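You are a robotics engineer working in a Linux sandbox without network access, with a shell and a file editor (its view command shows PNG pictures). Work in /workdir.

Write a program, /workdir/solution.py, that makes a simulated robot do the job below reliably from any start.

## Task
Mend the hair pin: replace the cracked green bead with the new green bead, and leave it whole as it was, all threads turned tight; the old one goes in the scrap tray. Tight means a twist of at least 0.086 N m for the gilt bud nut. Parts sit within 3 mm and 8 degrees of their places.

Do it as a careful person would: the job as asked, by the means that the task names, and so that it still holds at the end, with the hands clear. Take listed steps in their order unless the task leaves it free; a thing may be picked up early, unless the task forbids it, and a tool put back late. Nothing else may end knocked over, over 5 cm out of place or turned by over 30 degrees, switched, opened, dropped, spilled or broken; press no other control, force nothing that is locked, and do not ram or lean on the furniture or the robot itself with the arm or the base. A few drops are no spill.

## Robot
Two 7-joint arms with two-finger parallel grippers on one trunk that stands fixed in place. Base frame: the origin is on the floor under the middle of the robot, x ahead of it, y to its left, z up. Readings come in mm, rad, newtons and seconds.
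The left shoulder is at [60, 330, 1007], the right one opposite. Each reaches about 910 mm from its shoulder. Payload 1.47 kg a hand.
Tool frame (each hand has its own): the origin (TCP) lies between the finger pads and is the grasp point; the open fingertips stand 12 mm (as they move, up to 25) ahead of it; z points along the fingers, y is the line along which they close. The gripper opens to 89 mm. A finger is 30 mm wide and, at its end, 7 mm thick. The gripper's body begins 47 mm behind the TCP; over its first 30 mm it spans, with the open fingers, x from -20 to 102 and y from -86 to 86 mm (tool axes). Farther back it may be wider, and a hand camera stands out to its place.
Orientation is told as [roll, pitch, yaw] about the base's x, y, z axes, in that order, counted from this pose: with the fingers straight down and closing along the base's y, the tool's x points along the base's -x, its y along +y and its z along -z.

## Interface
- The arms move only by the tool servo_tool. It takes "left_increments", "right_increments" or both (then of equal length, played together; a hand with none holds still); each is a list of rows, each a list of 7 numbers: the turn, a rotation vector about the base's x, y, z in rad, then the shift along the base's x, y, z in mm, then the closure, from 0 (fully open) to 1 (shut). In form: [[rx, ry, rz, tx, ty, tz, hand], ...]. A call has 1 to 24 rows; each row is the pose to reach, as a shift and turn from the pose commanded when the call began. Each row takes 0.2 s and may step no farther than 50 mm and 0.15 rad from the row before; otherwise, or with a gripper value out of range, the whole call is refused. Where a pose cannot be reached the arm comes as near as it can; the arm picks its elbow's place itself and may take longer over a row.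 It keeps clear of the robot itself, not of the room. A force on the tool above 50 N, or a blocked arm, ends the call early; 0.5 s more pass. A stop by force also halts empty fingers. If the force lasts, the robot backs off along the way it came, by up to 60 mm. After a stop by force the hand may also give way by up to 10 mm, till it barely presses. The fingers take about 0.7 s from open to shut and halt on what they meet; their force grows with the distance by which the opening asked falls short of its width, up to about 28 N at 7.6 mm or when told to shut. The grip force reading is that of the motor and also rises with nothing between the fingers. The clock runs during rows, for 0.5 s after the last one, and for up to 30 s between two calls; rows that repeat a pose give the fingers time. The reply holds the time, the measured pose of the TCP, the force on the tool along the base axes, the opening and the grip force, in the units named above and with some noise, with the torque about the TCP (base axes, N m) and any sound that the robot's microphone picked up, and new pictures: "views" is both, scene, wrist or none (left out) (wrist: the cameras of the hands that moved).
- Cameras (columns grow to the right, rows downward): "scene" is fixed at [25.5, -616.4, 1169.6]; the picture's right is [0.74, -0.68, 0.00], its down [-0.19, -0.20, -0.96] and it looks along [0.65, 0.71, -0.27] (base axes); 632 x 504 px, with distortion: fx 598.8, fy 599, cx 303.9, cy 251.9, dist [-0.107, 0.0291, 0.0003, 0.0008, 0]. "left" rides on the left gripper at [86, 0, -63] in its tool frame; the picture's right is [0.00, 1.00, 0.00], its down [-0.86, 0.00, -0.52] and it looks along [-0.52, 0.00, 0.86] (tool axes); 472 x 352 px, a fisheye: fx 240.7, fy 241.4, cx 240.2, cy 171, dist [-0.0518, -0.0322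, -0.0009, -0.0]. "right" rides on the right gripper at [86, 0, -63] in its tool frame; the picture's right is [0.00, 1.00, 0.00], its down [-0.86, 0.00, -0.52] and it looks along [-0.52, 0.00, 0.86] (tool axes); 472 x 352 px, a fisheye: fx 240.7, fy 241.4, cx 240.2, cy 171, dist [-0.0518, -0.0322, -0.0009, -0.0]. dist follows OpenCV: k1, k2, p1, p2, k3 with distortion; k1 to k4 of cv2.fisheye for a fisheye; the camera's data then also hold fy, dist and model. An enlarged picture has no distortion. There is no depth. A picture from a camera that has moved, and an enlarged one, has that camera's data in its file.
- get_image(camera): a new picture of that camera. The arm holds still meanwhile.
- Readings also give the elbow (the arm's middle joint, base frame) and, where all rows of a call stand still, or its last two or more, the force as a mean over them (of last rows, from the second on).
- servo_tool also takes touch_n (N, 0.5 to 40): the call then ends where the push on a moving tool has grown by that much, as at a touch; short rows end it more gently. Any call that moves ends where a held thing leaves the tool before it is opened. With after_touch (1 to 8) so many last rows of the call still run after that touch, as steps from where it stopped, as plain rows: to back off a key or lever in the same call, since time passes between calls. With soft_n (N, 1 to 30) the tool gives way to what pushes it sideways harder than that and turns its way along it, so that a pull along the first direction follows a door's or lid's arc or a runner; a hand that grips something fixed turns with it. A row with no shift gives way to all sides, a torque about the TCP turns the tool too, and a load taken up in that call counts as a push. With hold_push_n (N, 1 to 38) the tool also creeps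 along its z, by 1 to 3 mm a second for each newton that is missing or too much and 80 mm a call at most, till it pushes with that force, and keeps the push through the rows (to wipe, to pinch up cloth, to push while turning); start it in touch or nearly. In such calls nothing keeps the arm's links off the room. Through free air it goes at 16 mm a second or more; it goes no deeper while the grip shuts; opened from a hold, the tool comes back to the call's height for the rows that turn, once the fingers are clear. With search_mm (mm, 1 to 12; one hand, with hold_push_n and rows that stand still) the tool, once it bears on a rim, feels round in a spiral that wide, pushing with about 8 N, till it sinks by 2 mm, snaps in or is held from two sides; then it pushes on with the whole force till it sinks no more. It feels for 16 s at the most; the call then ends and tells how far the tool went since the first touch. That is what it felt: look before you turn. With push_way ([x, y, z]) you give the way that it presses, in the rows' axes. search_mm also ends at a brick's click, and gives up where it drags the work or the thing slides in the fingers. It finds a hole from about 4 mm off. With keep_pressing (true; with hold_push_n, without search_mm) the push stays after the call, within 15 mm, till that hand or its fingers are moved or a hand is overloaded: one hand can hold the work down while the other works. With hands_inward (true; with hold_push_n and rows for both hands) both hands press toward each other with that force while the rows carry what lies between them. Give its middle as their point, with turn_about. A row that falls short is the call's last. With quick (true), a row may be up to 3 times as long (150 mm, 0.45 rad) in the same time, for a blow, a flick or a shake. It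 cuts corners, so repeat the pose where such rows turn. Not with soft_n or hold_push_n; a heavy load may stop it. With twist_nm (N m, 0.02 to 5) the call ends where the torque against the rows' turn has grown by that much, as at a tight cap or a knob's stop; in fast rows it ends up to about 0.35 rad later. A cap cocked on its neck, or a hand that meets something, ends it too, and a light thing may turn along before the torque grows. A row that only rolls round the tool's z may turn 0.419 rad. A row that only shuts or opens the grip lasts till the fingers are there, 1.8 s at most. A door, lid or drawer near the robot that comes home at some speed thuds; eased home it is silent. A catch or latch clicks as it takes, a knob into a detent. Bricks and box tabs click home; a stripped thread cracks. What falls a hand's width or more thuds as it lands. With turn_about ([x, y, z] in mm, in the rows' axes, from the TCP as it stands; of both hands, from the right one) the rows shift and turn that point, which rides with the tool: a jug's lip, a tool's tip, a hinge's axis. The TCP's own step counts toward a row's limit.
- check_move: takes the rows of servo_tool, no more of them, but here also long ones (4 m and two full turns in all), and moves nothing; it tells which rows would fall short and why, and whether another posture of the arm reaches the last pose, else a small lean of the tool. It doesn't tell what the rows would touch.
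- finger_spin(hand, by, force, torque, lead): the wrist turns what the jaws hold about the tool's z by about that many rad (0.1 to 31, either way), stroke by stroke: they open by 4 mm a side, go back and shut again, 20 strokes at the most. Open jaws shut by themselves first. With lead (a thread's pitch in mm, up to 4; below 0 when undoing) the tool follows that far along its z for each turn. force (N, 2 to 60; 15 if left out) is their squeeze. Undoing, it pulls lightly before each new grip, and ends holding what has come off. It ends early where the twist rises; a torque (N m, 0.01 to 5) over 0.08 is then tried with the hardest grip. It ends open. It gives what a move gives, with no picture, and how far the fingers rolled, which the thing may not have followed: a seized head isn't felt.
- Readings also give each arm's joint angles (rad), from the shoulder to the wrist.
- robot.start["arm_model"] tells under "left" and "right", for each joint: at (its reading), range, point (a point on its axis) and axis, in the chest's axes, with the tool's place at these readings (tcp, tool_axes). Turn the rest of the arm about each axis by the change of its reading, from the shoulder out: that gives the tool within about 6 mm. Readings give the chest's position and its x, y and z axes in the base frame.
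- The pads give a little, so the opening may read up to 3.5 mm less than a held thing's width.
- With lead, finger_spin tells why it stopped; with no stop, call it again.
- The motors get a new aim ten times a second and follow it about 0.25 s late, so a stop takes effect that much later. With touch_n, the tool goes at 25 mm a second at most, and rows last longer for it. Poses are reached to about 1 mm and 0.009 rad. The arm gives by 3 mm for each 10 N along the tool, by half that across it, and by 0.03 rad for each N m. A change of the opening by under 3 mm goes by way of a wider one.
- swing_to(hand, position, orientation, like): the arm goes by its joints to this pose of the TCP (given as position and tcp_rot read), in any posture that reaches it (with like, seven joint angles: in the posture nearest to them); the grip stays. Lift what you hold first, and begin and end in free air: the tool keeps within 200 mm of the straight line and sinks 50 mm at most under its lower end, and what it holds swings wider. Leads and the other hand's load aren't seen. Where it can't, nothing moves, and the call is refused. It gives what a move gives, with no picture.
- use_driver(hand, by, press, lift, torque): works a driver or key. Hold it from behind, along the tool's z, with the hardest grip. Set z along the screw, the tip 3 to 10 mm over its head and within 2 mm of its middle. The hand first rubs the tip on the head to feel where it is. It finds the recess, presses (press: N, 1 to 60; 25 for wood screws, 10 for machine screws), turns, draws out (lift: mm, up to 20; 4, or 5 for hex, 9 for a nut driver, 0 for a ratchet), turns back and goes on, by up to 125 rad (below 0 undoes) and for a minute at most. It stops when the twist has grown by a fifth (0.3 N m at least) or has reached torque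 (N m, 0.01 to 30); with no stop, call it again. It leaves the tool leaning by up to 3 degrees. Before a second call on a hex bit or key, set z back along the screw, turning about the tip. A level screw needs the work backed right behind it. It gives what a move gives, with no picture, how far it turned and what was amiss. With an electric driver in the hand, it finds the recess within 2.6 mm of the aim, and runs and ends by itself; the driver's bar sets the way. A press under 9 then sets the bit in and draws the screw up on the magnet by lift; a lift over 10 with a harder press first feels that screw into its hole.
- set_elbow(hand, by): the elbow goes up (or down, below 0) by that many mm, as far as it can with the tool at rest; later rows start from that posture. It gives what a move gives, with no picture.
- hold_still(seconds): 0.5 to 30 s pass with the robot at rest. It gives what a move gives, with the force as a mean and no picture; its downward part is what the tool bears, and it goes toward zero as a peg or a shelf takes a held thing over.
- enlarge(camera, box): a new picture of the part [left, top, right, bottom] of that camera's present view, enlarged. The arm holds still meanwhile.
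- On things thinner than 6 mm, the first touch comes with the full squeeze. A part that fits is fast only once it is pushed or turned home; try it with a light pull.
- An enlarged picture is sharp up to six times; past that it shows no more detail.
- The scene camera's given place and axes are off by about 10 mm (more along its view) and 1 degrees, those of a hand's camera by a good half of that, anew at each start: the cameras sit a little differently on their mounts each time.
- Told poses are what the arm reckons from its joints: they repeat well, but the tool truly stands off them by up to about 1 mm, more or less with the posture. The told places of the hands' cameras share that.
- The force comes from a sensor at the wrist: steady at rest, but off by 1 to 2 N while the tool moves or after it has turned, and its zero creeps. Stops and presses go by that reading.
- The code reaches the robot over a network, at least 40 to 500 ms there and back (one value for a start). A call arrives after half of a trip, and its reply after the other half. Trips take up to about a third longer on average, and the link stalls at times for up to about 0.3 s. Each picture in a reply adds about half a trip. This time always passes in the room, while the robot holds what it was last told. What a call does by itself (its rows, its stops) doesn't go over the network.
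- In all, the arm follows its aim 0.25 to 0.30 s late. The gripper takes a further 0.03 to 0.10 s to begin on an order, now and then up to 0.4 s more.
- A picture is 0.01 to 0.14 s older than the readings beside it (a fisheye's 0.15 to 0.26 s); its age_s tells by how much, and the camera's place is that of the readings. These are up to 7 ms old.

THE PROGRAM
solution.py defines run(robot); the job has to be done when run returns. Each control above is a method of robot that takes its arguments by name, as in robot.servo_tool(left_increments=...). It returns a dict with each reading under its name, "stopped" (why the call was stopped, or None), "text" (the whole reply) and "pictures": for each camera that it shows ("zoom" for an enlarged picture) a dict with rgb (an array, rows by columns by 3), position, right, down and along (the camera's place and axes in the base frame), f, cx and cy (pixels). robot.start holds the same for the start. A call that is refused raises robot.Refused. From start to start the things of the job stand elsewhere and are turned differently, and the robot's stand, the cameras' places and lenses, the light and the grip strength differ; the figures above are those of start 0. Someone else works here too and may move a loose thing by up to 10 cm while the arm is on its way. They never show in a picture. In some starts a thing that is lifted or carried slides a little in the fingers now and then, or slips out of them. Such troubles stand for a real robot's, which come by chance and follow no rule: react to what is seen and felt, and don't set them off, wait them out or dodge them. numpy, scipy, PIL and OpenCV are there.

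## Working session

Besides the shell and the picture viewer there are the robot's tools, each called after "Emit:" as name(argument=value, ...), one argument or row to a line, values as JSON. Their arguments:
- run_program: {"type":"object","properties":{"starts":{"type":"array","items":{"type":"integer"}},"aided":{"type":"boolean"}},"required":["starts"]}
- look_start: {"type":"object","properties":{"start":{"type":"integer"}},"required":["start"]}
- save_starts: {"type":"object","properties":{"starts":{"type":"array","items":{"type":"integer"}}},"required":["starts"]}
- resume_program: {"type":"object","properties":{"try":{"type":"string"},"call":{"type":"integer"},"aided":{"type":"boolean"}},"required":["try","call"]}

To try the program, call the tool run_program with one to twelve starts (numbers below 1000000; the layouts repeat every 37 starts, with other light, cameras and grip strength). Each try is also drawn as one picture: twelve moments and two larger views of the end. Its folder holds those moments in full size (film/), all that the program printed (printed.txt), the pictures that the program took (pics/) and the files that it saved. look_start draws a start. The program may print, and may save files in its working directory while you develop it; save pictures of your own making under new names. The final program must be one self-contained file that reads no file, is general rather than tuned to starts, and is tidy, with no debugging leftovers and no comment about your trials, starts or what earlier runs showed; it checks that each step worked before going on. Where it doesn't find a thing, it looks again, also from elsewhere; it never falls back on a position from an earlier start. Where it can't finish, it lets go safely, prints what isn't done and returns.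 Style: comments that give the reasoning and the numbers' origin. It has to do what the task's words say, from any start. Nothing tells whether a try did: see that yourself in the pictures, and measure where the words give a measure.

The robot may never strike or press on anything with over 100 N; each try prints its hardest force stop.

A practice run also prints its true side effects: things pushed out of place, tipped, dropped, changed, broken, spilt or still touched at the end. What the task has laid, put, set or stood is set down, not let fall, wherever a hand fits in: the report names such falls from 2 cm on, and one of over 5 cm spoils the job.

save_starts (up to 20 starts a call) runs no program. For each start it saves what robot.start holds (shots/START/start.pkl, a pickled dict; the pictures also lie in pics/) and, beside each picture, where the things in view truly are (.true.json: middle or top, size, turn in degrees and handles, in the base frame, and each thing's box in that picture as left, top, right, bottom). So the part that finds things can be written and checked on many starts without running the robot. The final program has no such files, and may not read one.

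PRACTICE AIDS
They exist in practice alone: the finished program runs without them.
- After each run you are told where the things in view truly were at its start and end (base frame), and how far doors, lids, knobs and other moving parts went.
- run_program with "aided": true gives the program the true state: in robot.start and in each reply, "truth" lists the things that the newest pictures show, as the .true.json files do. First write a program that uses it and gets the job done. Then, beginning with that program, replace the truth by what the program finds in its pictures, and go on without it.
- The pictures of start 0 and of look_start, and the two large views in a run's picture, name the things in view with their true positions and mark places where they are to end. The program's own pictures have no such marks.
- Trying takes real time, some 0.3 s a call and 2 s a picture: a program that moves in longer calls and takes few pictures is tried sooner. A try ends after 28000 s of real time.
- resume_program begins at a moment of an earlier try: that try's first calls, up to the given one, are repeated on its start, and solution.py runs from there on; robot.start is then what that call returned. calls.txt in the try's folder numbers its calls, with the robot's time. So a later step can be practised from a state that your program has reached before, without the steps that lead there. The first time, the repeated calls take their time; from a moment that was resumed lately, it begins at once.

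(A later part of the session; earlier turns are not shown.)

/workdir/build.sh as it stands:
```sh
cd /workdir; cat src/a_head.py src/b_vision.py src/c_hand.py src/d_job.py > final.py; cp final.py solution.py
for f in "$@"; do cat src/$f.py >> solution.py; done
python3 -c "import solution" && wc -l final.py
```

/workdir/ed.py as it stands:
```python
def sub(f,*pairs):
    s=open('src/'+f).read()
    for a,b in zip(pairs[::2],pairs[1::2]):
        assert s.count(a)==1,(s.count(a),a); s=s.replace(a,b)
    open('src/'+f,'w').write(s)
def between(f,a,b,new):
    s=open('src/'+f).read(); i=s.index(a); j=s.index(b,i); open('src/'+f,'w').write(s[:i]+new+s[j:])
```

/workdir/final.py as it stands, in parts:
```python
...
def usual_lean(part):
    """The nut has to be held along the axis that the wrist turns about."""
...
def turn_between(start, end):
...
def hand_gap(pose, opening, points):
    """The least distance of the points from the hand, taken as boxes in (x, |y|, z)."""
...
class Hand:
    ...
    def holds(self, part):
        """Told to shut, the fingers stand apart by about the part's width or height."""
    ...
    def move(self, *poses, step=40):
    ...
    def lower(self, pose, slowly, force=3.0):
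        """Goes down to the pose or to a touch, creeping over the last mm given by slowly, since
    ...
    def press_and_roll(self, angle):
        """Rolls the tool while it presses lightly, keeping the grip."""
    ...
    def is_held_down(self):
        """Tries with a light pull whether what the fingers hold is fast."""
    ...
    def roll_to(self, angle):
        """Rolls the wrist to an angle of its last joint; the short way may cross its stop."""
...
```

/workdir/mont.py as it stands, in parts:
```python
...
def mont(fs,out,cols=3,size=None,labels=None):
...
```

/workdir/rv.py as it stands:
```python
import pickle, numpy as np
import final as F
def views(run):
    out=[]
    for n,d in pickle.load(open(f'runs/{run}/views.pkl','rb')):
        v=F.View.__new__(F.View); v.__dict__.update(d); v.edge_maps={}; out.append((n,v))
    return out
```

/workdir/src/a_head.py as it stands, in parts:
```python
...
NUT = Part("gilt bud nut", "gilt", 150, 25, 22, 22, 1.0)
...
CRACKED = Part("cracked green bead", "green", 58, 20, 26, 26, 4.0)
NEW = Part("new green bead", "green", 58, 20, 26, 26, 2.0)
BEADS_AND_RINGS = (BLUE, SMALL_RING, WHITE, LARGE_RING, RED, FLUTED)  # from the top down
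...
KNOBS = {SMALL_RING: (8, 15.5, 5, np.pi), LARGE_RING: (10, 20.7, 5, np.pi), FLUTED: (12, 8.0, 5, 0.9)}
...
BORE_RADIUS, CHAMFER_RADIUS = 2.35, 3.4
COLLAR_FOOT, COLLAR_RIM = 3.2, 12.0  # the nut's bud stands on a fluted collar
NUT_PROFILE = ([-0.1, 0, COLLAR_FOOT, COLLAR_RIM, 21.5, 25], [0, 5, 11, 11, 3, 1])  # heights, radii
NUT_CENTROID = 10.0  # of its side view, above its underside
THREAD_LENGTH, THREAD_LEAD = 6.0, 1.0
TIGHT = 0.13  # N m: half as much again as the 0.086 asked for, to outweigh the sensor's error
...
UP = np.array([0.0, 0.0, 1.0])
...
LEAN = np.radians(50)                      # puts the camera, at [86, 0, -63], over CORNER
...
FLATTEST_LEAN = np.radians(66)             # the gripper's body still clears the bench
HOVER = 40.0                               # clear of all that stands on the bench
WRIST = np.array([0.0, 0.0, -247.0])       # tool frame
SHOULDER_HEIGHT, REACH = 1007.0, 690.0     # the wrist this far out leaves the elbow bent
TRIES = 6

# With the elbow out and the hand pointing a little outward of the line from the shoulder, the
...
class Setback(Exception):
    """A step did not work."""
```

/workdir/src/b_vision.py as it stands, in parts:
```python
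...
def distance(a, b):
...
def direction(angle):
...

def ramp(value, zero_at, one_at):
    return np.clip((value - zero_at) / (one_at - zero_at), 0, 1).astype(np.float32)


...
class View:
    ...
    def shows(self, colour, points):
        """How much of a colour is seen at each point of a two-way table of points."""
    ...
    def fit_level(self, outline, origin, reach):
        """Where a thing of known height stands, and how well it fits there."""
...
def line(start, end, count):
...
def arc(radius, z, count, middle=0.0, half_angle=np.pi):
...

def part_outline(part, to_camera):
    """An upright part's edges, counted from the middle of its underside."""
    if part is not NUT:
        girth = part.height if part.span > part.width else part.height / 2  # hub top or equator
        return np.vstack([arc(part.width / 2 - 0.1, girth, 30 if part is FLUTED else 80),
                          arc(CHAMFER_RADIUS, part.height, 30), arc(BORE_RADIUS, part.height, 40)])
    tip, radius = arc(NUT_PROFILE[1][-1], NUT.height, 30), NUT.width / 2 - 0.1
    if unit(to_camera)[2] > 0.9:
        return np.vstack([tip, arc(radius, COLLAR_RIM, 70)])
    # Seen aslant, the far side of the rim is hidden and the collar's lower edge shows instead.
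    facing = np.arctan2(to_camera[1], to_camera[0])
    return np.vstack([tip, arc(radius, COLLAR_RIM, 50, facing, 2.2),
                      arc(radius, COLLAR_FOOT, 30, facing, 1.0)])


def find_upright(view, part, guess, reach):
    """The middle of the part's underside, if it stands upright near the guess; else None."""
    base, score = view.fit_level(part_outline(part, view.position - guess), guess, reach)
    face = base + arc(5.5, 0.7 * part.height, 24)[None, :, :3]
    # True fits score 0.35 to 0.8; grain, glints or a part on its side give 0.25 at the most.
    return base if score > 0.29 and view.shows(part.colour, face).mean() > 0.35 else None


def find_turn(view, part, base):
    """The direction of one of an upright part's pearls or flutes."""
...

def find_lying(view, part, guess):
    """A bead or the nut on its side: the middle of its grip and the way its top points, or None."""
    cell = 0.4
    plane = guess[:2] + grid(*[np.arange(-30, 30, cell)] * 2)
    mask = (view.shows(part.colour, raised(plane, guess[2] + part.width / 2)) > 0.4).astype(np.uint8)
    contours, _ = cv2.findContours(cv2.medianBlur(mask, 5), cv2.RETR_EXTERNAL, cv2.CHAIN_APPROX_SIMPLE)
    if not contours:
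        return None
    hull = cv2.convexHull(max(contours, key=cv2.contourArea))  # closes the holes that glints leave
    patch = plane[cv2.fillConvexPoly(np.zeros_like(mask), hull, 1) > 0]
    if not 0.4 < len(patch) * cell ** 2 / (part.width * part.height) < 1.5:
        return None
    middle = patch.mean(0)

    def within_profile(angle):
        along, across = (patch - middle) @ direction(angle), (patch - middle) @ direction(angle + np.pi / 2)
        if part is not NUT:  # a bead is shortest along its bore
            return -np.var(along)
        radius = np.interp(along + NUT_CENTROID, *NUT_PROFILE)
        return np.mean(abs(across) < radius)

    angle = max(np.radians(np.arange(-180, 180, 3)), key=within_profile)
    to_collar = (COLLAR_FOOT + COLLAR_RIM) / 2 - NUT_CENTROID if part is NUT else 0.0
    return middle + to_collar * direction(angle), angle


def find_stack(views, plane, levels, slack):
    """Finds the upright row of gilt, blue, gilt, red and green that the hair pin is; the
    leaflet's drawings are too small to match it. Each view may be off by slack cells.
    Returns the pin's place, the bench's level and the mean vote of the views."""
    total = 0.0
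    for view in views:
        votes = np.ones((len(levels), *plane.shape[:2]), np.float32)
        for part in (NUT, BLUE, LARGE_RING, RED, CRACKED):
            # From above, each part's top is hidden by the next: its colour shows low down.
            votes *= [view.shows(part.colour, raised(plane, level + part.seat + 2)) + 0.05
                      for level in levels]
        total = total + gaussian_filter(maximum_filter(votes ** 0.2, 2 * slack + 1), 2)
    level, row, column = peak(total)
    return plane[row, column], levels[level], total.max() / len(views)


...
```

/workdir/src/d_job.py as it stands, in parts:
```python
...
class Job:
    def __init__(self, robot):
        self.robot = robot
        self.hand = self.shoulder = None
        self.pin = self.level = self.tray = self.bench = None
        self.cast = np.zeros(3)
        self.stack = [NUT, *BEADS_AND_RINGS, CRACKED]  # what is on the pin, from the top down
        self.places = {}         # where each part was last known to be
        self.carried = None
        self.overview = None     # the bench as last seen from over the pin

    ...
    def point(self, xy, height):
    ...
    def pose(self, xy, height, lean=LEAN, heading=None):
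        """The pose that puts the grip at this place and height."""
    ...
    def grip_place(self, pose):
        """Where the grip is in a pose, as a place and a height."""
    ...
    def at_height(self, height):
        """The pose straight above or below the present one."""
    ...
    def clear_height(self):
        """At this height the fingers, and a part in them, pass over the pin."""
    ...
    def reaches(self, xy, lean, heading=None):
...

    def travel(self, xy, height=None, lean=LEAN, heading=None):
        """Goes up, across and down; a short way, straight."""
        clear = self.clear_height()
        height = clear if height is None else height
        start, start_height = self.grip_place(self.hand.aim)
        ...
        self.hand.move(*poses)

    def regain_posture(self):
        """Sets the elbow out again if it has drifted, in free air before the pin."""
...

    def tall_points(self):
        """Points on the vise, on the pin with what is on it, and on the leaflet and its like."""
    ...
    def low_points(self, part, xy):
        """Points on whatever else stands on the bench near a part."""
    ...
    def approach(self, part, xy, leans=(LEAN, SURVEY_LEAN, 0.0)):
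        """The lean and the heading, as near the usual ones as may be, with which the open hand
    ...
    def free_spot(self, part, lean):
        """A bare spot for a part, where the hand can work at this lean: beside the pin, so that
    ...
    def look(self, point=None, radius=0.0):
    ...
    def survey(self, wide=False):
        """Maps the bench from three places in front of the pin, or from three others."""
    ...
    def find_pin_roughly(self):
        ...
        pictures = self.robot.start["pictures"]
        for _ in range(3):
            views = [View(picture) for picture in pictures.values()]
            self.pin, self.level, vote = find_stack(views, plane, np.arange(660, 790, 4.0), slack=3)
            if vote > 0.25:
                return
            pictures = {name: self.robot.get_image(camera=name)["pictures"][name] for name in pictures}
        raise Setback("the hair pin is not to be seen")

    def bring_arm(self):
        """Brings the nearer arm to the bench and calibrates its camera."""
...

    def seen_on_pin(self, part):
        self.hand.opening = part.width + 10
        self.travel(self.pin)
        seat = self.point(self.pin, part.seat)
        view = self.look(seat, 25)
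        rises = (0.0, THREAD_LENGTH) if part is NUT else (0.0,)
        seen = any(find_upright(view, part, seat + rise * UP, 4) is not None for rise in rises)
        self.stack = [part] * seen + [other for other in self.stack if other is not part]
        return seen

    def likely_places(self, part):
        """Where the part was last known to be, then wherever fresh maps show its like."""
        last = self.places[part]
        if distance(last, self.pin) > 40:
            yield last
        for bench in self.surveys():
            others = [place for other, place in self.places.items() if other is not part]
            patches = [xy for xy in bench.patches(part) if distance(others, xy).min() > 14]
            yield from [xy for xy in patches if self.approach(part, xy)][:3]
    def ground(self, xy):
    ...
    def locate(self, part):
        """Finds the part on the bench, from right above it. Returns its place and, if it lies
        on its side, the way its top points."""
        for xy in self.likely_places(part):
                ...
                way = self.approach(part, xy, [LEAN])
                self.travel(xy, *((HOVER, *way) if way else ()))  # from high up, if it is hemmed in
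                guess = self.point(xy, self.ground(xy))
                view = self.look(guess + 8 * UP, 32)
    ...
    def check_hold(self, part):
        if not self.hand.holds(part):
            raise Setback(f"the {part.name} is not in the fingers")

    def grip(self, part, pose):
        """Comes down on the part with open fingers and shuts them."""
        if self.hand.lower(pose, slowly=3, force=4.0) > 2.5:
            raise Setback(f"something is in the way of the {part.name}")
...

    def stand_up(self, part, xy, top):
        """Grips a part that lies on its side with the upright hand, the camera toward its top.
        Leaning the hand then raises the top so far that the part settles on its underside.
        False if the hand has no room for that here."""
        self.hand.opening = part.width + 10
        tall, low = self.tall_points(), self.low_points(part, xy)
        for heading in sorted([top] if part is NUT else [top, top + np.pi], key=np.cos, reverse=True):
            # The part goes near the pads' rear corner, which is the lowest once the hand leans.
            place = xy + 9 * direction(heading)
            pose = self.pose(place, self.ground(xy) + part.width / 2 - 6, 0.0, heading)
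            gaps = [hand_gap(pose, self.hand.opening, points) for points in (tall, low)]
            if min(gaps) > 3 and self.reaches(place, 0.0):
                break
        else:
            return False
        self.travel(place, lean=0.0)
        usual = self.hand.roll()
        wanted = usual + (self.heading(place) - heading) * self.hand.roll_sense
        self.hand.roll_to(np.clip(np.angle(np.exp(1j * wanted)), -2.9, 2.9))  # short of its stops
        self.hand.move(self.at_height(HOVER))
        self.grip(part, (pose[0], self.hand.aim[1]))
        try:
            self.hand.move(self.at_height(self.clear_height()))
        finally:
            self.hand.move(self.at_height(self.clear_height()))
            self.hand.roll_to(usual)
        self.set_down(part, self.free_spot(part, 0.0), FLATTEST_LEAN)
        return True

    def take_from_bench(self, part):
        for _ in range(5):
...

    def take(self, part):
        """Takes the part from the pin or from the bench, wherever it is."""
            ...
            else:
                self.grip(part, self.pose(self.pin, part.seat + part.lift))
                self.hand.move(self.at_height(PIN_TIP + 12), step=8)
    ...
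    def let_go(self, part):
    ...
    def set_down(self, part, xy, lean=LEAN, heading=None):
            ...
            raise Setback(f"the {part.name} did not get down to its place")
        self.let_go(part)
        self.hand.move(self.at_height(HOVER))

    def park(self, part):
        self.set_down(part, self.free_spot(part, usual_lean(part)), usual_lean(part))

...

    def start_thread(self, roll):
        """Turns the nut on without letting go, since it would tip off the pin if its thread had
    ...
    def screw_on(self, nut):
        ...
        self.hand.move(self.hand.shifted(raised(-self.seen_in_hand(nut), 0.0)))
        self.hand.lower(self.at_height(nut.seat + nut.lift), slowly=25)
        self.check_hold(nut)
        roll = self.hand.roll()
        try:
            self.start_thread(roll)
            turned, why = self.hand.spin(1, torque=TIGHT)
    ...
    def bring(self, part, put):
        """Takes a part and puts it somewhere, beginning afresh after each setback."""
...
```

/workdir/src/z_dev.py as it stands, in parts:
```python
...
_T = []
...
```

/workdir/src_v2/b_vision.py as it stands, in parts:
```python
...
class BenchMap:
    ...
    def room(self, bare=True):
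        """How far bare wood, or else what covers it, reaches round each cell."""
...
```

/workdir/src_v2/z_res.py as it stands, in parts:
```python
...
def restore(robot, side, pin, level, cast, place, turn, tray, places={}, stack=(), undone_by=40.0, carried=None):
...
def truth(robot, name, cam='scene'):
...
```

```bash
cd /workdir && cat > p3.py <<'EOF'
from ed import *
between('d_job.py','    def travel(self','    def regain_posture','''    def route(self, xy, height, lean, heading):
        """Up, across and down; on a short way, only across and down."""
        start, over = self.grip_place(self.hand.aim)
        end = self.pose(xy, height, lean, heading)
        if distance(start, xy) > 25 or np.linalg.norm(turn_between(self.hand.aim[1], end[1])) > 0.1:
            over = max(over, self.clear_height())
        return self.at_height(over), self.pose(xy, max(height, min(over, self.clear_height())), lean, heading), end

    def travel(self, xy, height=None, lean=LEAN, heading=None):
        self.hand.move(*self.route(xy, height or self.clear_height(), lean, heading))

    def come_down(self, xy, height, lean=LEAN, heading=None):
        """Travels, but feels its way down. Returns how far above the height it ended."""
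        *over, end = self.route(xy, height, lean, heading)
        self.hand.move(*over)
        return self.hand.lower(end, slowly=3, force=4.0)

''')
between('d_job.py','    def seen_on_pin','    def likely_places','''    def seen_on_pin(self, part):
        """Looks whether the part is uppermost on the pin, and notes how it is turned."""
        self.hand.opening = part.width + 10
        self.travel(self.pin)
        seat = self.point(self.pin, part.seat)
        view = self.look(seat, 25)
        base = find_upright(view, part, seat, 4)
        if base is None and part is NUT:
            base = find_upright(view, part, seat + THREAD_LENGTH * UP, 4)
        self.stack = [other for other in self.stack if other is not part]
        if base is None:
            return False
        self.stack.insert(0, part)
        if part in KNOBS:
            self.turns[part].append(find_turn(view, part, base))
        return True

''')
sub('d_job.py','''        self.carried = None
        self.overview''','''        self.turns = {part: [] for part in KNOBS}  # as seen on the pin, from first to last
        self.carried = None
        self.overview''',
'''                self.travel(xy, *((HOVER, *way) if way else ()))  # from high up, if it is hemmed in
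''','''                if way:
                    self.come_down(xy, HOVER, *way)
                else:  # it is hemmed in
                    self.travel(xy)
''',
'''        if not self.hand.holds(part):
            raise Setback(f"the {part.name} is not in''','''        if not self.hand.holds(part):
            self.let_go(part)
            raise Setback(f"the {part.name} is not in''',
'''    def grip(self, part, pose):''','''    def grip(self, part, xy, height, lean=LEAN, heading=None):''',
'''        if self.hand.lower(pose, slowly=3, force=4.0) > 2.5:''','''        self.hand.opening = part.width + 10
        if self.come_down(xy, height, lean, heading) > 2.5:''',
'''            self.hand.opening = part.width + 10
            self.travel(xy, HOVER - 10, *way)
            self.grip(part, self.pose(xy, self.ground(xy) + part.lift, *way))
''','''            self.grip(part, xy, self.ground(xy) + part.lift, *way)
''',
'self.grip(part, self.pose(self.pin, part.seat + part.lift))','self.grip(part, self.pin, part.seat + part.lift)',
'''        self.let_go(part)
        self.hand.move(self.at_height(self.clear_height()), step=20)
        if not self.seen_on_pin(part):
            raise Setback(f"the {part.name} is not on the pin")
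''','''        self.leave_on_pin(part)
        if part in KNOBS:
            self.turn_as_it_was(part)

    def leave_on_pin(self, part):
        self.let_go(part)
        self.hand.move(self.at_height(self.clear_height()), step=20)
        if not self.seen_on_pin(part):
            raise Setback(f"the {part.name} is not on the pin")

    def turn_as_it_was(self, part):
        """Turns a part on the pin until its petals or flutes point as they did at first."""
        count, turns, height = KNOBS[part][0], self.turns[part], part.seat + part.lift
        for _ in range(3):
            off = wrapped(count * (turns[0] - turns[-1])) / count
            if abs(off) < np.radians(4.5):  # 8 are allowed
                return
            self.grip(part, self.pin, height)
            self.hand.move(self.pose(self.pin, height + 1, LEAN, self.heading(self.pin) + off))
            self.leave_on_pin(part)
''',
'''    def start_thread(self, roll):''','''    def start_thread(self):''',
'''        for _ in range(3):
            self.hand.press_and_roll((roll - self.hand.roll()) * self.hand.roll_sense / 2 - 0.6)
            self.hand.press_and_roll((roll - self.hand.roll()) * self.hand.roll_sense - 1.2)
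            self.hand.press_and_roll(3.0)
            self.check_hold(NUT)
            if self.hand.is_held_down():
                return
            self.hand.lower(self.at_height(NUT.seat + NUT.lift), slowly=25)
''','''        for back in (1.2, 3.0, 3.0):  # rad; so the wrist stays within its stops
            self.hand.lower(self.at_height(NUT.seat + NUT.lift), slowly=25)
            for angle in (-back, 3.0):
                self.check_hold(NUT)
                self.hand.press_and_roll(angle)
            self.check_hold(NUT)
            if self.hand.is_held_down():
                return
''',
'''        self.hand.lower(self.at_height(nut.seat + nut.lift), slowly=25)
        self.check_hold(nut)
''','','self.start_thread(roll)','self.start_thread()')
sub('b_vision.py','''def ramp(''','''def wrapped(angle):
    return (angle + np.pi) % (2 * np.pi) - np.pi


def ramp(''')
between('d_job.py','    def stand_up','    def take_from_bench','''    def stand_up(self, part, xy, top):
        """Grips a part that lies on its side with the upright hand, the camera toward its top.
        Leaning the hand then raises the top so far that the part settles on its underside.
        False if the hand has no room for that here."""
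        around = np.vstack([self.tall_points(), self.low_points(part, xy)])
        height = self.ground(xy) + part.width / 2 - 6
        for heading in sorted([top] if part is NUT else [top, top + np.pi], key=np.cos, reverse=True):
            # The part goes near the pads' rear corner, which is the lowest once the hand leans.
            place = xy + 9 * direction(heading)
            gap = hand_gap(self.pose(place, height, 0.0, heading), part.width + 10, around)
            if gap > 3 and self.reaches(place, 0.0):
                break
        else:
            return False
        self.travel(place, lean=0.0)
        usual, sense = self.hand.roll(), self.hand.roll_sense
        roll = np.clip(wrapped(usual + (self.heading(place) - heading) * sense), -ROLL_STOP, ROLL_STOP)
        try:
            self.hand.roll_to(roll)
            self.grip(part, place, height, 0.0, self.heading(place) - (roll - usual) * sense)
        finally:
            self.hand.move(self.at_height(self.clear_height()))
            self.hand.roll_to(usual)
        self.set_down(part, self.free_spot(part, 0.0), FLATTEST_LEAN)
        return True

''')
sub('a_head.py','''TRIES = 6
''','''ROLL_STOP = 2.9                            # rad: just short of the last joint's stops
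TRIES = 6
''')
EOF
python3 p3.py && cat > src/x5.py <<'EOF'
def _run(robot):
    j = restore(robot, *S46, stack=(*BEADS_AND_RINGS, NEW), carried=NUT, places={CRACKED: [691, -177]}); h = j.hand
    j.survey(); j.overview = j.bench
    for xy, lean, hd in (([600, 150], 66, 0), ([590, 200], -42, 0), ([600, 150], 66, -70), ([640, -90], 66, -10), ([590, 230], -42, -45)):
        if j.carried is None: j.regain_posture(); j.take(NUT)
        j.travel(np.array(xy, float), 50, np.radians(lean), np.radians(hd)); h.lower(j.at_height(-5), slowly=30); j.let_go(NUT); h.move(j.at_height(60))
        _T.append('LAID %s' % (truth(robot, NUT.name, 'left'),))
        j.bring(NUT, j.park); _T.append('PARKED %s' % (truth(robot, NUT.name, 'left'),))
    j.bring(NUT, j.screw_on); _T.append('END %s' % (truth(robot, NUT.name, 'left'),))
EOF
sh build.sh z_dev z_res x5
```

```text
1162 final.py
```

Emit:
resume_program(
  try="009_start46",
  call=217,
  aided=true,
)

```text
start 46: the program crashed; ended at 1749 s after 469 calls; force stops 0; side effects: pin bud is still touched; picture: runs/017_start46/film.png
truly, at the start (base frame, mm): gilt foot cup middle [675.0, 20.0, 773.0], turned -90.0 degrees; new green bead middle [673.0, 319.0, 730.0], turned -165.0 degrees; fluted gilt bead middle [675.0, 20.0, 803.0], turned -90.0 degrees; red bead middle [675.0, 20.0, 816.0], turned -90.0 degrees; large petal ring middle [675.0, 20.0, 829.0], turned -90.0 degrees; white bead middle [675.0, 20.0, 841.0], turned -90.0 degrees; small petal ring middle [675.0, 20.0, 852.0], turned -90.0 degrees; blue bead middle [675.0, 20.0, 864.0], turned -90.0 degrees; gilt bud nut middle [675.0, 20.0, 882.0], turned -90.0 degrees; cracked green bead middle [675.0, 20.0, 788.0], turned -90.0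 degrees; pin scrap top [690.0, -180.0, 724.0], turned -90.0 degrees
truly, at the end (base frame, mm): gilt foot cup middle [675.0, 20.0, 773.0], turned -89.0 degrees; new green bead middle [675.0, 20.0, 788.0], turned 159.0 degrees; fluted gilt bead middle [675.0, 20.0, 803.0], turned -86.0 degrees; red bead middle [675.0, 20.0, 816.0], turned -89.0 degrees; large petal ring middle [675.0, 20.0, 829.0], turned -90.0 degrees; white bead middle [675.0, 20.0, 841.0], turned -89.0 degrees; small petal ring middle [675.0, 20.0, 852.0], turned -89.0 degrees; blue bead middle [675.0, 20.0, 864.0], turned -90.0 degrees; gilt bud nut middle [630.0, 189.0, 734.0], turned 15.0 degrees; cracked green bead middle [691.0, -177.0, 734.0], turned -98.0 degrees; pin scrap top [690.0, -180.0, 724.0], turned -90.0 degrees; iron wire spool middle [815.0, 310.0, 738.0], turned -90.0 degrees; copper wire spool middle [810.0, 395.0, 738.0], turned -90.0 degrees; hair pin leaflet middle [847.0, 25.0, 853.0], turned -91.0 degrees; steel casting flask middle [705.0, 485.0, 795.0], turned -90.0 degrees; polish tin middle [890.0, 390.0, 740.0], turned -90.0 degrees
truly, parts that move: vice screw bar turns from 0 (shut) to 200 (open) degrees: 0 at the start, 0 to 0 on the way, 0 at the end
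Trying again, as the gilt bud nut does not stay upright.
Trying again, as the gilt bud nut does not stay upright.
Trying again, as stopped in row 1 (left hand): the held thing left the tool; the commanded pose is now the measured one.
Trying again, as stopped in row 16 (left hand): the held thing left the tool; the commanded pose is now the measured one.
Trying again, as the gilt bud nut does not stay upright.
Trying again, as the gilt bud nut did not get down to its place.
Traceback (most recent call last):
  File "solution.py", line 1215, in run
    try: _run(_R[0])
         ~~~~^^^^^^^
  File "solution.py", line 1246, in _run
    j.bring(NUT, j.park); _T.append('PARKED %s' % (truth(robot, NUT.name, 'left'),))
    ~~~~~~~^^^^^^^^^^^^^
  File "solution.py", line 1207, in _br
    def _br(s, part, put): _P[0] = part; return _bring(s, part, put)
                                                ~~~~~~^^^^^^^^^^^^^^
  File "solution.py", line 1193, in g
    try: o = f(*a, **k)
             ~^^^^^^^^^
  File "solution.py", line 1125, in bring
    raise Setback(f"{TRIES} tries with the {part.name} failed")
<run_path>.Setback: 6 tries with the gilt bud nut failed
```

```bash
cd /workdir && d=$(ls -d runs/* | tail -1); grep -v "set_fingers\|approach\| truth \|swing\|free_spot\|take(\|bring(\|locate" $d/trace.txt | sed 's/stopped in.*//; s/<a>//; s/gilt bud //' | cut -c1-130 | head -100
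```

```text
10 594s lower(([582.82, 150.02, 739.26] )) -> 4.74 ([583.6, 149.9, 744.0] F [0.0, 0.0, 1.0] 21.60 
LAID ([583.0, 150.0, 728.0], 127, -97.0)
19 613s lower(([590.92, 149.17, 788.06] )) -> -0.26 ([590.6, 149.7, 787.8] F [0.0, 0.0, 0.0] 36.00 )
20 613s fit_level( [600.8, 149.78, 720.18] 15) -> ([592.2, 148.81, 720.18] 0.10) 
20 613s find_lying(nut [600.8, 149.78, 720.18]) -> ([585.26, 152.15] -1.10) 
22 616s lower(([575.39, 151.58, 788.06] )) -> -0.06 ([575.1, 152.1, 788.0] F [-0.1, -0.1, 0.1] 36.00 )
23 616s fit_level( [585.26, 152.15, 720.18] 15) -> ([585.82, 150.0, 720.18] 0.25) 
23 616s find_lying(nut [585.26, 152.15, 720.18]) -> ([584.59, 152.24] -1.05) 
25 622s roll_to(-0.26) -> None (-0.67 0.86 1.38 1.69 -0.87 1.34 -0.18)
28 633s lower(([589.09, 144.44, 750.68] )) -> -0.08 ([589.3, 144.4, 750.6] F [-0.2, -0.3, 0.2] 31.70 )
31 639s roll_to(0.83) -> None (-0.61 0.73 1.24 1.70 -0.72 1.26 0.76)
33 646s lower(([611.54, 194.13, 742.25] )) -> 2.75 ([612.1, 194.0, 745.0] F [0.7, 0.0, 0.6] 22.80 
35 648s stand_up(nut [584.59, 152.24] -1.05) -> True 
38 659s lower(([619.44, 195.1, 788.06] )) -> -0.16 ([619.9, 195.5, 787.9] F [0.1, 0.0, 0.0] 35.50 )
39 659s fit_level( [629.22, 196.62, 720.18] 15) -> ([626.25, 196.22, 720.18] 0.23) 
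39 659s find_lying(nut [629.22, 196.62, 720.18]) -> ([629.13, 196.71] -3.04) 
42 669s roll_to(-2.38) -> None (-0.73 1.09 1.54 1.59 -1.10 1.53 -2.19)
45 680s lower(([620.18, 195.77, 750.68] )) -> 0.22 ([619.9, 195.8, 750.9] F [-0.1, 0.1, -0.2] 31.70 )
49 690s roll_to(0.81) -> None (-0.64 0.74 1.18 1.62 -0.72 1.27 0.64)
51 697s lower(([611.39, 131.7, 742.25] )) -> 3.45 ([611.9, 132.0, 745.7] F [0.3, -0.3, 0.2] 22.80 
53 700s stand_up(nut [629.13, 196.71] -3.04) -> True 
56 710s lower(([619.27, 132.36, 788.06] )) -> -0.46 ([618.9, 132.3, 787.6] F [-0.1, 0.0, 0.2] 35.50 )
57 710s fit_level( [629.15, 132.86, 720.18] 15) -> ([628.52, 133.62, 720.18] 0.23) 
57 710s find_lying(nut [629.15, 132.86, 720.18]) -> ([630.39, 133.8] -3.14) 
60 720s roll_to(-2.40) -> None (-0.56 1.10 1.50 1.50 -1.09 1.54 -2.22)
63 732s lower(([621.39, 133.8, 750.68] )) -> -0.38 ([621.6, 133.7, 750.3] F [-0.5, 0.0, -0.3] 31.70 )
67 742s roll_to(0.79) -> None (-0.47 0.79 1.15 1.52 -0.73 1.31 0.63)
69 749s lower(([611.54, 194.09, 742.26] )) -> 3.04 ([611.9, 194.1, 745.3] F [-0.1, -0.1, 0.3] 22.80 
71 752s stand_up(nut [630.39, 133.8] -3.14) -> True 
74 762s lower(([619.09, 195.08, 788.06] )) -> 0.14 ([618.9, 194.8, 788.2] F [0.3, 0.2, 0.4] 35.50 )
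75 762s fit_level( [628.87, 196.6, 720.18] 15) -> ([626.02, 195.69, 720.18] 0.23) 
75 762s find_lying(nut [628.87, 196.6, 720.18]) -> ([625.36, 193.76] 1.15) 
77 765s lower(([615.57, 192.31, 788.06] )) -> 0.14 ([615.9, 192.6, 788.2] F [-0.1, 0.3, 0.1] 35.50 )
78 765s fit_level( [625.36, 193.76, 720.18] 15) -> ([625.91, 195.91, 720.18] 0.22) 
78 765s find_lying(nut [625.36, 193.76, 720.18]) -> ([625.41, 193.94] 1.15) 
80 771s roll_to(1.76) -> None (-0.49 0.60 0.92 1.61 -0.51 1.18 1.69)
83 782s lower(([629.07, 202.16, 750.68] )) -> -0.08 ([628.6, 202.3, 750.6] F [-0.3, -0.1, 0.2] 31.70 )
86 788s roll_to(0.78) -> None (-0.58 0.69 1.06 1.60 -0.63 1.23 0.84)
88 795s lower(([611.35, 131.8, 742.26] )) -> 2.94 ([611.6, 131.5, 745.2] F [0.0, 0.2, 0.2] 22.80 
90 798s stand_up(nut [625.41, 193.94] 1.15) -> True 
93 808s lower(([618.85, 131.87, 788.06] )) -> 0.04 ([618.7, 132.0, 788.1] F [-0.1, -0.1, 0.1] 36.00 )
94 808s fit_level( [628.73, 132.36, 720.18] 15) -> ([626.38, 131.65, 720.18] 0.23) 
94 808s find_lying(nut [628.73, 132.36, 720.18]) -> ([628.27, 131.94] -3.09) 
97 818s roll_to(-2.38) -> None (-0.55 1.04 1.45 1.50 -1.03 1.50 -2.19)
100 829s lower(([619.28, 131.47, 750.68] )) -> 0.32 ([619.5, 131.4, 751.0] F [0.3, 0.5, -0.2] 31.90 )
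104 839s roll_to(0.76) -> None (-0.42 0.72 1.05 1.54 -0.65 1.26 0.58)
106 846s lower(([611.56, 194.11, 742.25] )) -> 3.45 ([611.5, 194.3, 745.7] F [0.3, 0.0, 0.8] 22.80 
108 849s stand_up(nut [628.27, 131.94] -3.09) -> True 
111 859s lower(([618.84, 195.44, 788.06] )) -> -0.06 ([619.4, 195.2, 788.0] F [-0.2, -0.1, -0.3] 35.50 )
112 859s fit_level( [628.61, 196.96, 720.18] 15) -> ([626.42, 197.72, 720.18] 0.22) 
112 859s find_lying(nut [628.61, 196.96, 720.18]) -> ([629.09, 197.91] -2.93) 
115 869s roll_to(-2.35) -> None (-0.72 0.99 1.44 1.60 -0.99 1.45 -2.13)
118 880s lower(([620.28, 196.04, 750.68] )) -> -0.68 ([620.0, 196.5, 750.0] F [0.1, 0.2, -0.1] 31.70 )
121 888s roll_to(0.73) -> None (-0.58 0.65 1.05 1.64 -0.59 1.21 0.53)
123 896s lower(([611.35, 131.78, 742.25] )) -> 3.15 ([611.8, 131.2, 745.4] F [-0.1, -0.4, 0.4] 22.80 
125 898s stand_up(nut [629.09, 197.91] -2.93) -> True 
128 909s lower(([619.1, 131.43, 788.06] )) -> -0.86 ([619.2, 131.6, 787.2] F [0.0, 0.2, 0.2] 35.50 )
129 909s fit_level( [628.98, 131.92, 720.18] 15) -> ([624.95, 130.6, 720.18] 0.24) 
129 909s find_lying(nut [628.98, 131.92, 720.18]) -> ([624.18, 128.59] 1.26) 
131 911s lower(([614.3, 128.18, 788.06] )) -> -0.06 ([614.4, 128.2, 788.0] F [-0.1, 0.0, -0.1] 35.50 )
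132 911s fit_level( [624.18, 128.59, 720.18] 15) -> ([624.69, 130.65, 720.18] 0.23) 
132 911s find_lying(nut [624.18, 128.59, 720.18]) -> ([624.11, 128.72] 1.20) 
134 918s roll_to(1.87) -> None (-0.25 0.60 0.76 1.53 -0.44 1.19 1.79)
137 929s lower(([627.34, 137.12, 750.68] )) -> -0.28 ([627.7, 137.7, 750.4] F [-0.1, 0.2, 0.0] 31.70 )
140 934s roll_to(0.72) -> None (-0.36 0.68 0.93 1.52 -0.56 1.23 0.80)
142 942s lower(([611.61, 186.41, 742.25] )) -> 3.45 ([612.0, 186.6, 745.7] F [0.1, -0.2, 0.6] 22.80 
144 944s stand_up(nut [624.11, 128.72] 1.20) -> True 
147 955s lower(([619.25, 187.53, 788.06] )) -> -0.56 ([619.0, 187.3, 787.5] F [0.5, 0.2, -0.3] 35.50 )
148 955s fit_level( [629.04, 188.92, 720.18] 15) -> ([627.13, 188.62, 720.18] 0.25) 
148 955s find_lying(nut [629.04, 188.92, 720.18]) -> ([626.1, 186.92] 1.10) 
150 961s roll_to(1.63) -> None (-0.33 0.53 0.70 1.60 -0.36 1.15 1.56)
153 972s lower(([630.18, 194.94, 750.68] )) -> 0.12 ([630.3, 195.1, 750.8] F [-0.3, -0.3, -0.2] 31.70 )
156 978s roll_to(0.68) -> None (-0.44 0.59 0.86 1.60 -0.48 1.17 0.74)
158 985s lower(([595.34, 124.16, 742.26] )) -> 3.34 ([595.7, 124.0, 745.6] F [0.2, 0.2, 0.5] 22.80 
160 987s stand_up(nut [626.1, 186.92] 1.10) -> True 
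163 998s lower(([602.95, 124.24, 788.06] )) -> -0.06 ([602.5, 124.5, 788.0] F [-0.2, -0.1, 0.4] 35.50 )
164 998s fit_level( [612.84, 124.52, 720.18] 15) -> ([610.32, 124.01, 720.18] 0.24) 
164 998s find_lying(nut [612.84, 124.52, 720.18]) -> ([612.93, 124.37] -3.14) 
167 1008s roll_to(-2.49) -> None (-0.56 0.92 1.36 1.58 -0.91 1.39 -2.25)
170 1020s lower(([603.93, 124.37, 750.68] )) -> 0.52 ([603.7, 124.4, 751.2] F [0.1, 0.0, 0.4] 31.70 )
174 1030s roll_to(0.68) -> None (-0.33 0.58 0.89 1.62 -0.48 1.17 0.45)
176 1037s lower(([611.57, 186.21, 742.26] )) -> 3.94 ([611.7, 186.0, 746.2] F [0.4, 0.1, 0.7] 22.80 
178 1039s stand_up(nut [612.93, 124.37] -3.14) -> True 
181 1050s lower(([618.88, 187.02, 788.06] )) -> -0.16 ([618.9, 186.8, 787.9] F [0.0, 0.1, -0.3] 35.50 )
182 1050s fit_level( [628.68, 188.4, 720.18] 15) -> ([626.25, 188.56, 720.18] 0.26) 
182 1050s find_lying(nut [628.68, 188.4, 720.18]) -> ([625.49, 190.77] -0.89) 
184 1056s roll_to(-0.37) -> None (-0.48 0.66 0.98 1.57 -0.58 1.22 -0.29)
187 1067s lower(([631.15, 183.78, 750.68] )) -> 0.32 ([630.7, 184.3, 751.0] F [0.2, -0.5, 0.4] 31.70 )
190 1073s roll_to(0.66) -> None (-0.36 0.58 0.79 1.58 -0.43 1.17 0.58)
192 1080s lower(([595.3, 124.2, 742.26] )) -> 2.54 ([595.7, 124.2, 744.8] F [0.0, 0.1, 0.5] 22.80 
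194 1083s stand_up(nut [625.49, 190.77] -0.89) -> True 
197 1094s lower(([602.95, 124.43, 788.06] )) -> 0.24 ([603.1, 124.2, 788.3] F [-0.2, 0.0, -0.4] 35.50 )
198 1094s fit_level( [612.84, 124.71, 720.18] 15) -> ([611.37, 125.15, 720.18] 0.21) 
198 1094s find_lying(nut [612.84, 124.71, 720.18]) -> ([609.63, 127.4] -1.10) 
200 1096s lower(([599.74, 127.09, 788.06] )) -> -0.06 ([599.7, 126.7, 788.0] F [-0.1, 0.2, -0.3] 35.50 )
201 1096s fit_level( [609.63, 127.4, 720.18] 15) -> ([610.1, 125.55, 720.18] 0.23) 
201 1096s find_lying(nut [609.63, 127.4, 720.18]) -> ([609.59, 123.27] 1.05) 
203 1098s lower(([599.7, 123.03, 788.06] )) -> -0.46 ([599.5, 123.3, 787.6] F [0.2, 0.0, 0.1] 35.50 )
204 1098s fit_level( [609.59, 123.27, 720.18] 15) -> ([611.07, 124.98, 720.18] 0.22) 
204 1098s find_lying(nut [609.59, 123.27, 720.18]) -> ([612.8, 125.34] -3.14) 
```

```bash
cd /workdir && cat > sv.py <<'EOF'
import rv, cv2, numpy as np, sys
V=dict(rv.views(sys.argv[1])); ims=[]
for n in map(int,sys.argv[3:]):
    im=cv2.resize(V[n].rgb,(320,320)).copy(); cv2.putText(im,str(n),(5,20),0,0.6,(255,255,0),2); ims.append(im)
while len(ims)%4: ims.append(ims[0]*0)
cv2.imwrite('pics/'+sys.argv[2],np.vstack([np.hstack(ims[i:i+4]) for i in range(0,len(ims),4)])[...,::-1])
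EOF
python3 sv.py 017_start46 l1.png 23 39 75 182; python3 sv.py 012_start46 l2.png 66 68 77 93; python3 -c "
from mont import mont; mont(['pics/l1.png','pics/l2.png'],'pics/l3.png',1)"
```

```text
(no output)
```

View /workdir/pics/l3.png

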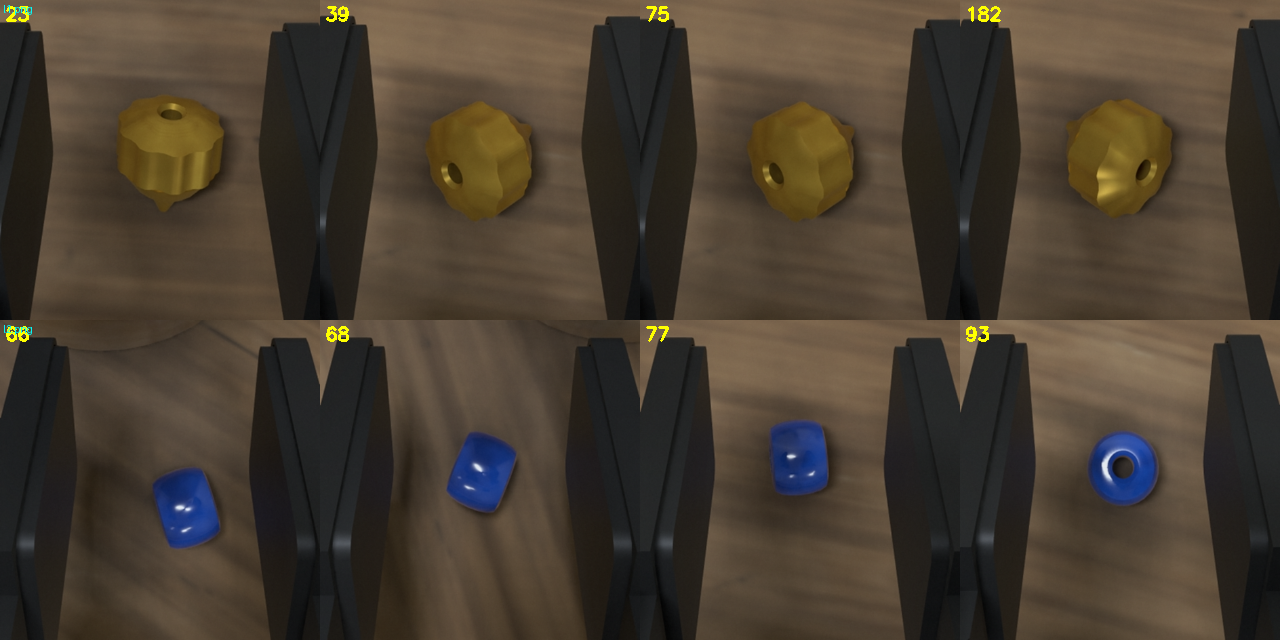

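```bash
cd /workdir && cat > p4.py <<'EOF'
from ed import *
sub('a_head.py','''NUT_PROFILE = ([-0.1, 0, COLLAR_FOOT, COLLAR_RIM, 21.5, 25], [0, 5, 11, 11, 3, 1])  # heights, radii
NUT_CENTROID = 10.0  # of its side view, above its underside
''','''NUT_PROFILE = ((5, 0), (11.2, COLLAR_FOOT), (11.2, COLLAR_RIM), (3, 21.3), (1, 25))  # radius, height
ON_SIDE, ON_BUD = np.radians(90), np.radians(127)  # the tilts at which a fallen nut comes to rest
''')
sub('b_vision.py','NUT_PROFILE[1][-1]','NUT_PROFILE[-1][0]','def part_outline(','def upright_outline(','fit_level(part_outline(','fit_level(upright_outline(',
'''def find_upright(''','''def lying_outline(part, tilt, top):
    """A fallen part's edges as seen from above, counted from the middle of its grip, when its
    top points in the given direction."""
    if tilt == ON_BUD:
        edges = [arc(BORE_RADIUS, 0, 40), arc(11, COLLAR_FOOT, 50), arc(11, COLLAR_RIM, 25, np.pi, 1.5)]
    else:
        heights = np.linspace(0, 1, 5)  # a bead is a barrel, three quarters as wide at its ends
        barrel = np.column_stack([(1 - (heights - 0.5) ** 2) * part.width / 2, heights * part.height])
        half = [(0, radius, z) for radius, z in (NUT_PROFILE if part is NUT else barrel)]
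        corners = np.vstack([half, np.multiply(half[::-1], (1, -1, 1)), half[:1]])
        edges = [line(a, b, int(1.5 * distance(a, b))) for a, b in zip(corners, corners[1:])]
    outline = np.vstack(edges)
    outline[:, 2] -= (COLLAR_FOOT + COLLAR_RIM) / 2 if part is NUT else part.height / 2
    return Rotation.from_euler("ZY", [top, tilt]).apply(outline.reshape(-1, 3)).reshape(-1, 6)


def find_upright(''')
between('b_vision.py','def find_lying(','def find_stack','''def find_lying(view, part, guess):
    """A bead or the nut that has fallen over near the guess: the middle of its grip, and its
    tilt with the direction of its top. None if there is none."""
    fits = [(*view.fit_level(lying_outline(part, tilt, top), guess + part.width / 2 * UP, 15), tilt, top)
            for tilt in ([ON_SIDE, ON_BUD] if part is NUT else [ON_SIDE])
            for top in np.radians(np.arange(-180, 180 if part is NUT else 0, 6))]
    middle, score, *lie = max(fits, key=lambda fit: fit[1])
    print('LY', np.round(middle, 1), round(score, 2), np.degrees(lie))
    coloured = view.shows(part.colour, middle + arc(4, 0, 24)[None, :, :3]).mean() > 0.35
    return (middle[:2], lie) if score > 0.35 and coloured else None


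''')
between('d_job.py','    def stand_up','    def take(self','''    def stand_up(self, part, xy, tilt, top):
        """Grips a part that has fallen over with the upright hand, the camera toward its top.
        Leaning the hand then raises the top so far that the part settles on its underside; a
        nut that lies on its bud is first laid on its side. False if the hand has no room."""
        # The nut has a narrow foot and must come nearer to upright, so the hand begins leaning back.
        lean = BACK_LEAN if part is NUT and tilt == ON_SIDE else 0.0
        height = self.ground(xy) + part.width / 2 - 5 + 9 * np.sin(lean)
        around = np.vstack([self.tall_points(), self.low_points(part, xy)])
        for heading in sorted([top] if part is NUT else [top, top + np.pi], key=np.cos, reverse=True):
            # The part goes near the pads' rear corner, which is the lowest once the hand leans.
            place = xy + 8.5 * direction(heading)
            gap = hand_gap(self.pose(place, height, lean, heading), part.width + 10, around)
            if gap > 3 and self.reaches(place, 0.0) and self.reaches(place, lean, heading):
                break
        else:
            return False
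        self.travel(place, lean=0.0)
        usual, sense = self.hand.roll(), self.hand.roll_sense
        roll = np.clip(wrapped(usual + (self.heading(place) - heading) * sense), -ROLL_STOP, ROLL_STOP)
        try:
            self.hand.roll_to(roll)
            self.grip(part, place, height, lean, self.heading(place) - (roll - usual) * sense)
        finally:
            self.hand.move(self.at_height(self.clear_height()))
            self.hand.roll_to(usual)
        raised_by = FLATTEST_LEAN if tilt == ON_SIDE else ON_BUD - ON_SIDE + np.radians(4)
        self.set_down(part, self.free_spot(part, BACK_LEAN), raised_by)
        return True

    def take_from_bench(self, part):
        for _ in range(5):
            xy, lie = self.locate(part)
            self.places[part] = xy
            if lie and self.stand_up(part, xy, *lie):
                continue
            way = self.approach(part, xy)
            if not way:
                raise Setback(f"the hand has no room to take the {part.name}")
            self.grip(part, xy, self.ground(xy) + part.lift, *way)
            if not lie and way[0] == usual_lean(part):
                return
            # What is hemmed in or far off is first moved to where any grip is possible.
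            self.set_down(part, self.free_spot(part, BACK_LEAN), way[0])
        raise Setback(f"the {part.name} does not stay upright")

''')
sub('a_head.py','''HOVER = 40.0 ''','''BACK_LEAN = np.radians(-12)                # the fingers' front corners just clear the bench
HOVER = 40.0 ''')
sub('d_job.py','''Returns its place and, if it lies
        on its side, the way its top points."""''','''Returns its place and, if it has
        fallen over, how it lies."""''')
EOF
python3 p4.py && sh build.sh z_dev && python3 - <<'EOF'
import rv,re,numpy as np,final as F,time
P={p.name:p for p in (F.NUT,*F.BEADS_AND_RINGS)}
for run in ('012_start46','017_start46'):
    V=dict(rv.views(run)); k=0
    for l in open(f'runs/{run}/trace.txt'):
        m=re.match(r'(\d+) \d+s find_lying\((.*?) (\[.*?\])\) -> (.*)',l)
        if m and k<16:
            k+=1; print(m[1],m[2],m[4][:4],end=' '); t=time.time(); r=F.find_lying(V[int(m[1])],P[m[2]],np.array(eval(m[3])))
V=dict(rv.views('009_start46'))
for n,c in ((233,(561,104.4)),(244,(620,366.7)),(263,(620.8,133.4)),(212,(628,228))): F.find_lying(V[n],F.NUT,np.r_[c,720.18])
print(time.time()-t)
EOF
```

```text
1168 final.py
17 gilt bud nut None LY [623.6 162.1 731.2] 0.21 [90. 54.]
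49 blue bead None LY [648.8 236.3 728.2] 0.22 [ 90. -72.]
58 blue bead None LY [646.8 234.3 728.2] 0.22 [ 90. -72.]
66 blue bead ([65 LY [656.5 428.1 728.2] 0.59 [ 90. -42.]
68 blue bead ([65 LY [656.8 428.4 728.2] 0.6 [ 90. -42.]
77 blue bead ([63 LY [631.3 205.  728.2] 0.55 [ 90. -72.]
117 small petal ring None LY [649.9 233.5 727.2] 0.23 [ 90. -72.]
149 white bead None LY [647.2 234.5 728.7] 0.22 [ 90. -72.]
157 white bead None LY [4.972e+02 6.000e-01 7.287e+02] 0.35 [  90. -180.]
159 white bead None LY [ 760.9 -162.1  728.7] 0.34 [  90. -102.]
161 white bead None LY [ 754.6 -122.7  728.7] 0.43 [  90. -180.]
169 white bead None LY [ 760.  -159.6  728.7] 0.34 [  90. -102.]
171 white bead None LY [ 754.9 -124.3  728.7] 0.43 [  90. -180.]
173 white bead None LY [758.2 219.1 728.7] 0.31 [  90. -180.]
178 white bead None LY [646.8 234.5 728.7] 0.22 [ 90. -72.]
186 white bead None LY [497.7   2.  728.7] 0.34 [  90. -180.]
20 gilt bud nut ([58 LY [598.4 149.9 731.2] 0.26 [127.   0.]
23 gilt bud nut ([58 LY [586.2 150.7 731.2] 0.35 [127. 174.]
39 gilt bud nut ([62 LY [626.9 196.6 731.2] 0.36 [127. -48.]
57 gilt bud nut ([63 LY [627.9 133.8 731.2] 0.37 [127.  60.]
75 gilt bud nut ([62 LY [626.2 195.9 731.2] 0.37 [127. -54.]
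78 gilt bud nut ([62 LY [625.7 195.8 731.2] 0.38 [127. -60.]
94 gilt bud nut ([62 LY [626.  132.  731.2] 0.37 [127. -54.]
112 gilt bud nut ([62 LY [626.4 197.5 731.2] 0.39 [127.  72.]
129 gilt bud nut ([62 LY [625.2 131.1 731.2] 0.38 [127. -48.]
132 gilt bud nut ([62 LY [625.2 131.1 731.2] 0.38 [127. -48.]
148 gilt bud nut ([62 LY [626.9 188.9 731.2] 0.38 [127. -60.]
164 gilt bud nut ([61 LY [610.3 124.2 731.2] 0.39 [127. -60.]
182 gilt bud nut ([62 LY [627.1 188.8 731.2] 0.38 [127.  66.]
198 gilt bud nut ([60 LY [610.8 125.2 731.2] 0.36 [127.  60.]
201 gilt bud nut ([60 LY [610.8 125.4 731.2] 0.35 [127.  60.]
204 gilt bud nut ([61 LY [610.  125.6 731.2] 0.36 [127.  66.]
LY [563.3 102.7 731.2] 0.38 [ 90. 156.]
LY [622.6 367.8 731.2] 0.46 [  90. -180.]
LY [622.9 132.7 731.2] 0.44 [ 90. 144.]
LY [628.3 227.9 731.2] 0.28 [ 90. 108.]
3.6172256469726562
```

```bash
cd /workdir && cat > p5.py <<'EOF'
from ed import *
between('b_vision.py',"    print('LY'",'def find_stack','''    # The leaflet's white edge can match a bead's outline too, but its colour goes on beyond it.
    inside, outside = (view.shows(part.colour, middle + arc(radius, 0, 24)[None, :, :3]).mean()
                       for radius in (4, part.width / 2 + 7))
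    return (middle[:2], lie) if score > 0.28 and inside > 0.35 and outside < 0.25 else None


''')
sub('x5.py','''        j.bring(NUT, j.park); _T''','''        j.regain_posture(); j.take(NUT); _T''')
EOF
python3 p5.py && sh build.sh z_dev z_res x5
```

```text
1169 final.py
```

Emit:
resume_program(
  try="009_start46",
  call=217,
  aided=true,
)

```text
start 46: the program crashed; ended at 729 s after 66 calls; force stops 0; side effects: pin bud is still touched; picture: runs/018_start46/film.png
truly, at the start (base frame, mm): gilt foot cup middle [675.0, 20.0, 773.0], turned -90.0 degrees; new green bead middle [673.0, 319.0, 730.0], turned -165.0 degrees; fluted gilt bead middle [675.0, 20.0, 803.0], turned -90.0 degrees; red bead middle [675.0, 20.0, 816.0], turned -90.0 degrees; large petal ring middle [675.0, 20.0, 829.0], turned -90.0 degrees; white bead middle [675.0, 20.0, 841.0], turned -90.0 degrees; small petal ring middle [675.0, 20.0, 852.0], turned -90.0 degrees; blue bead middle [675.0, 20.0, 864.0], turned -90.0 degrees; gilt bud nut middle [675.0, 20.0, 882.0], turned -90.0 degrees; cracked green bead middle [675.0, 20.0, 788.0], turned -90.0 degrees; pin scrap top [690.0, -180.0, 724.0], turned -90.0 degrees
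truly, at the end (base frame, mm): gilt foot cup middle [675.0, 20.0, 773.0], turned -89.0 degrees; new green bead middle [675.0, 20.0, 788.0], turned 159.0 degrees; fluted gilt bead middle [675.0, 20.0, 803.0], turned -86.0 degrees; red bead middle [675.0, 20.0, 816.0], turned -89.0 degrees; large petal ring middle [675.0, 20.0, 829.0], turned -90.0 degrees; white bead middle [675.0, 20.0, 841.0], turned -89.0 degrees; small petal ring middle [675.0, 20.0, 852.0], turned -89.0 degrees; blue bead middle [675.0, 20.0, 864.0], turned -90.0 degrees; gilt bud nut middle [600.0, 185.0, 899.0], turned 99.0 degrees; cracked green bead middle [691.0, -177.0, 734.0], turned -98.0 degrees; pin scrap top [690.0, -180.0, 724.0], turned -90.0 degrees; iron wire spool middle [815.0, 310.0, 738.0], turned -90.0 degrees; hair pin leaflet middle [847.0, 25.0, 853.0], turned -91.0 degrees; steel casting flask middle [705.0, 485.0, 795.0], turned -90.0 degrees; copper wire spool middle [810.0, 395.0, 738.0], turned -90.0 degrees; polish tin middle [890.0, 390.0, 740.0], turned -90.0 degrees
truly, parts that move: vice screw bar turns from 0 (shut) to 200 (open) degrees: 0 at the start, 0 to 0 on the way, 0 at the end
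Traceback (most recent call last):
  File "solution.py", line 1222, in run
    try: _run(_R[0])
         ~~~~^^^^^^^
  File "solution.py", line 1251, in _run
    j.travel(np.array(xy, float), 50, np.radians(lean), np.radians(hd)); h.lower(j.at_height(-5), slowly=30); j.let_go(NUT); h.move(j.at_height(60))
    ~~~~~~~~^^^^^^^^^^^^^^^^^^^^^^^^^^^^^^^^^^^^^^^^^^^^^^^^^^^^^^^^^^^
  File "solution.py", line 676, in travel
    self.hand.move(*self.route(xy, height or self.clear_height(), lean, heading))
    ~~~~~~~~~~~~~~^^^^^^^^^^^^^^^^^^^^^^^^^^^^^^^^^^^^^^^^^^^^^^^^^^^^^^^^^^^^^^^
  File "solution.py", line 513, in move
    raise Setback(stopped)
<run_path>.Setback: the arm fell short of its aim
```

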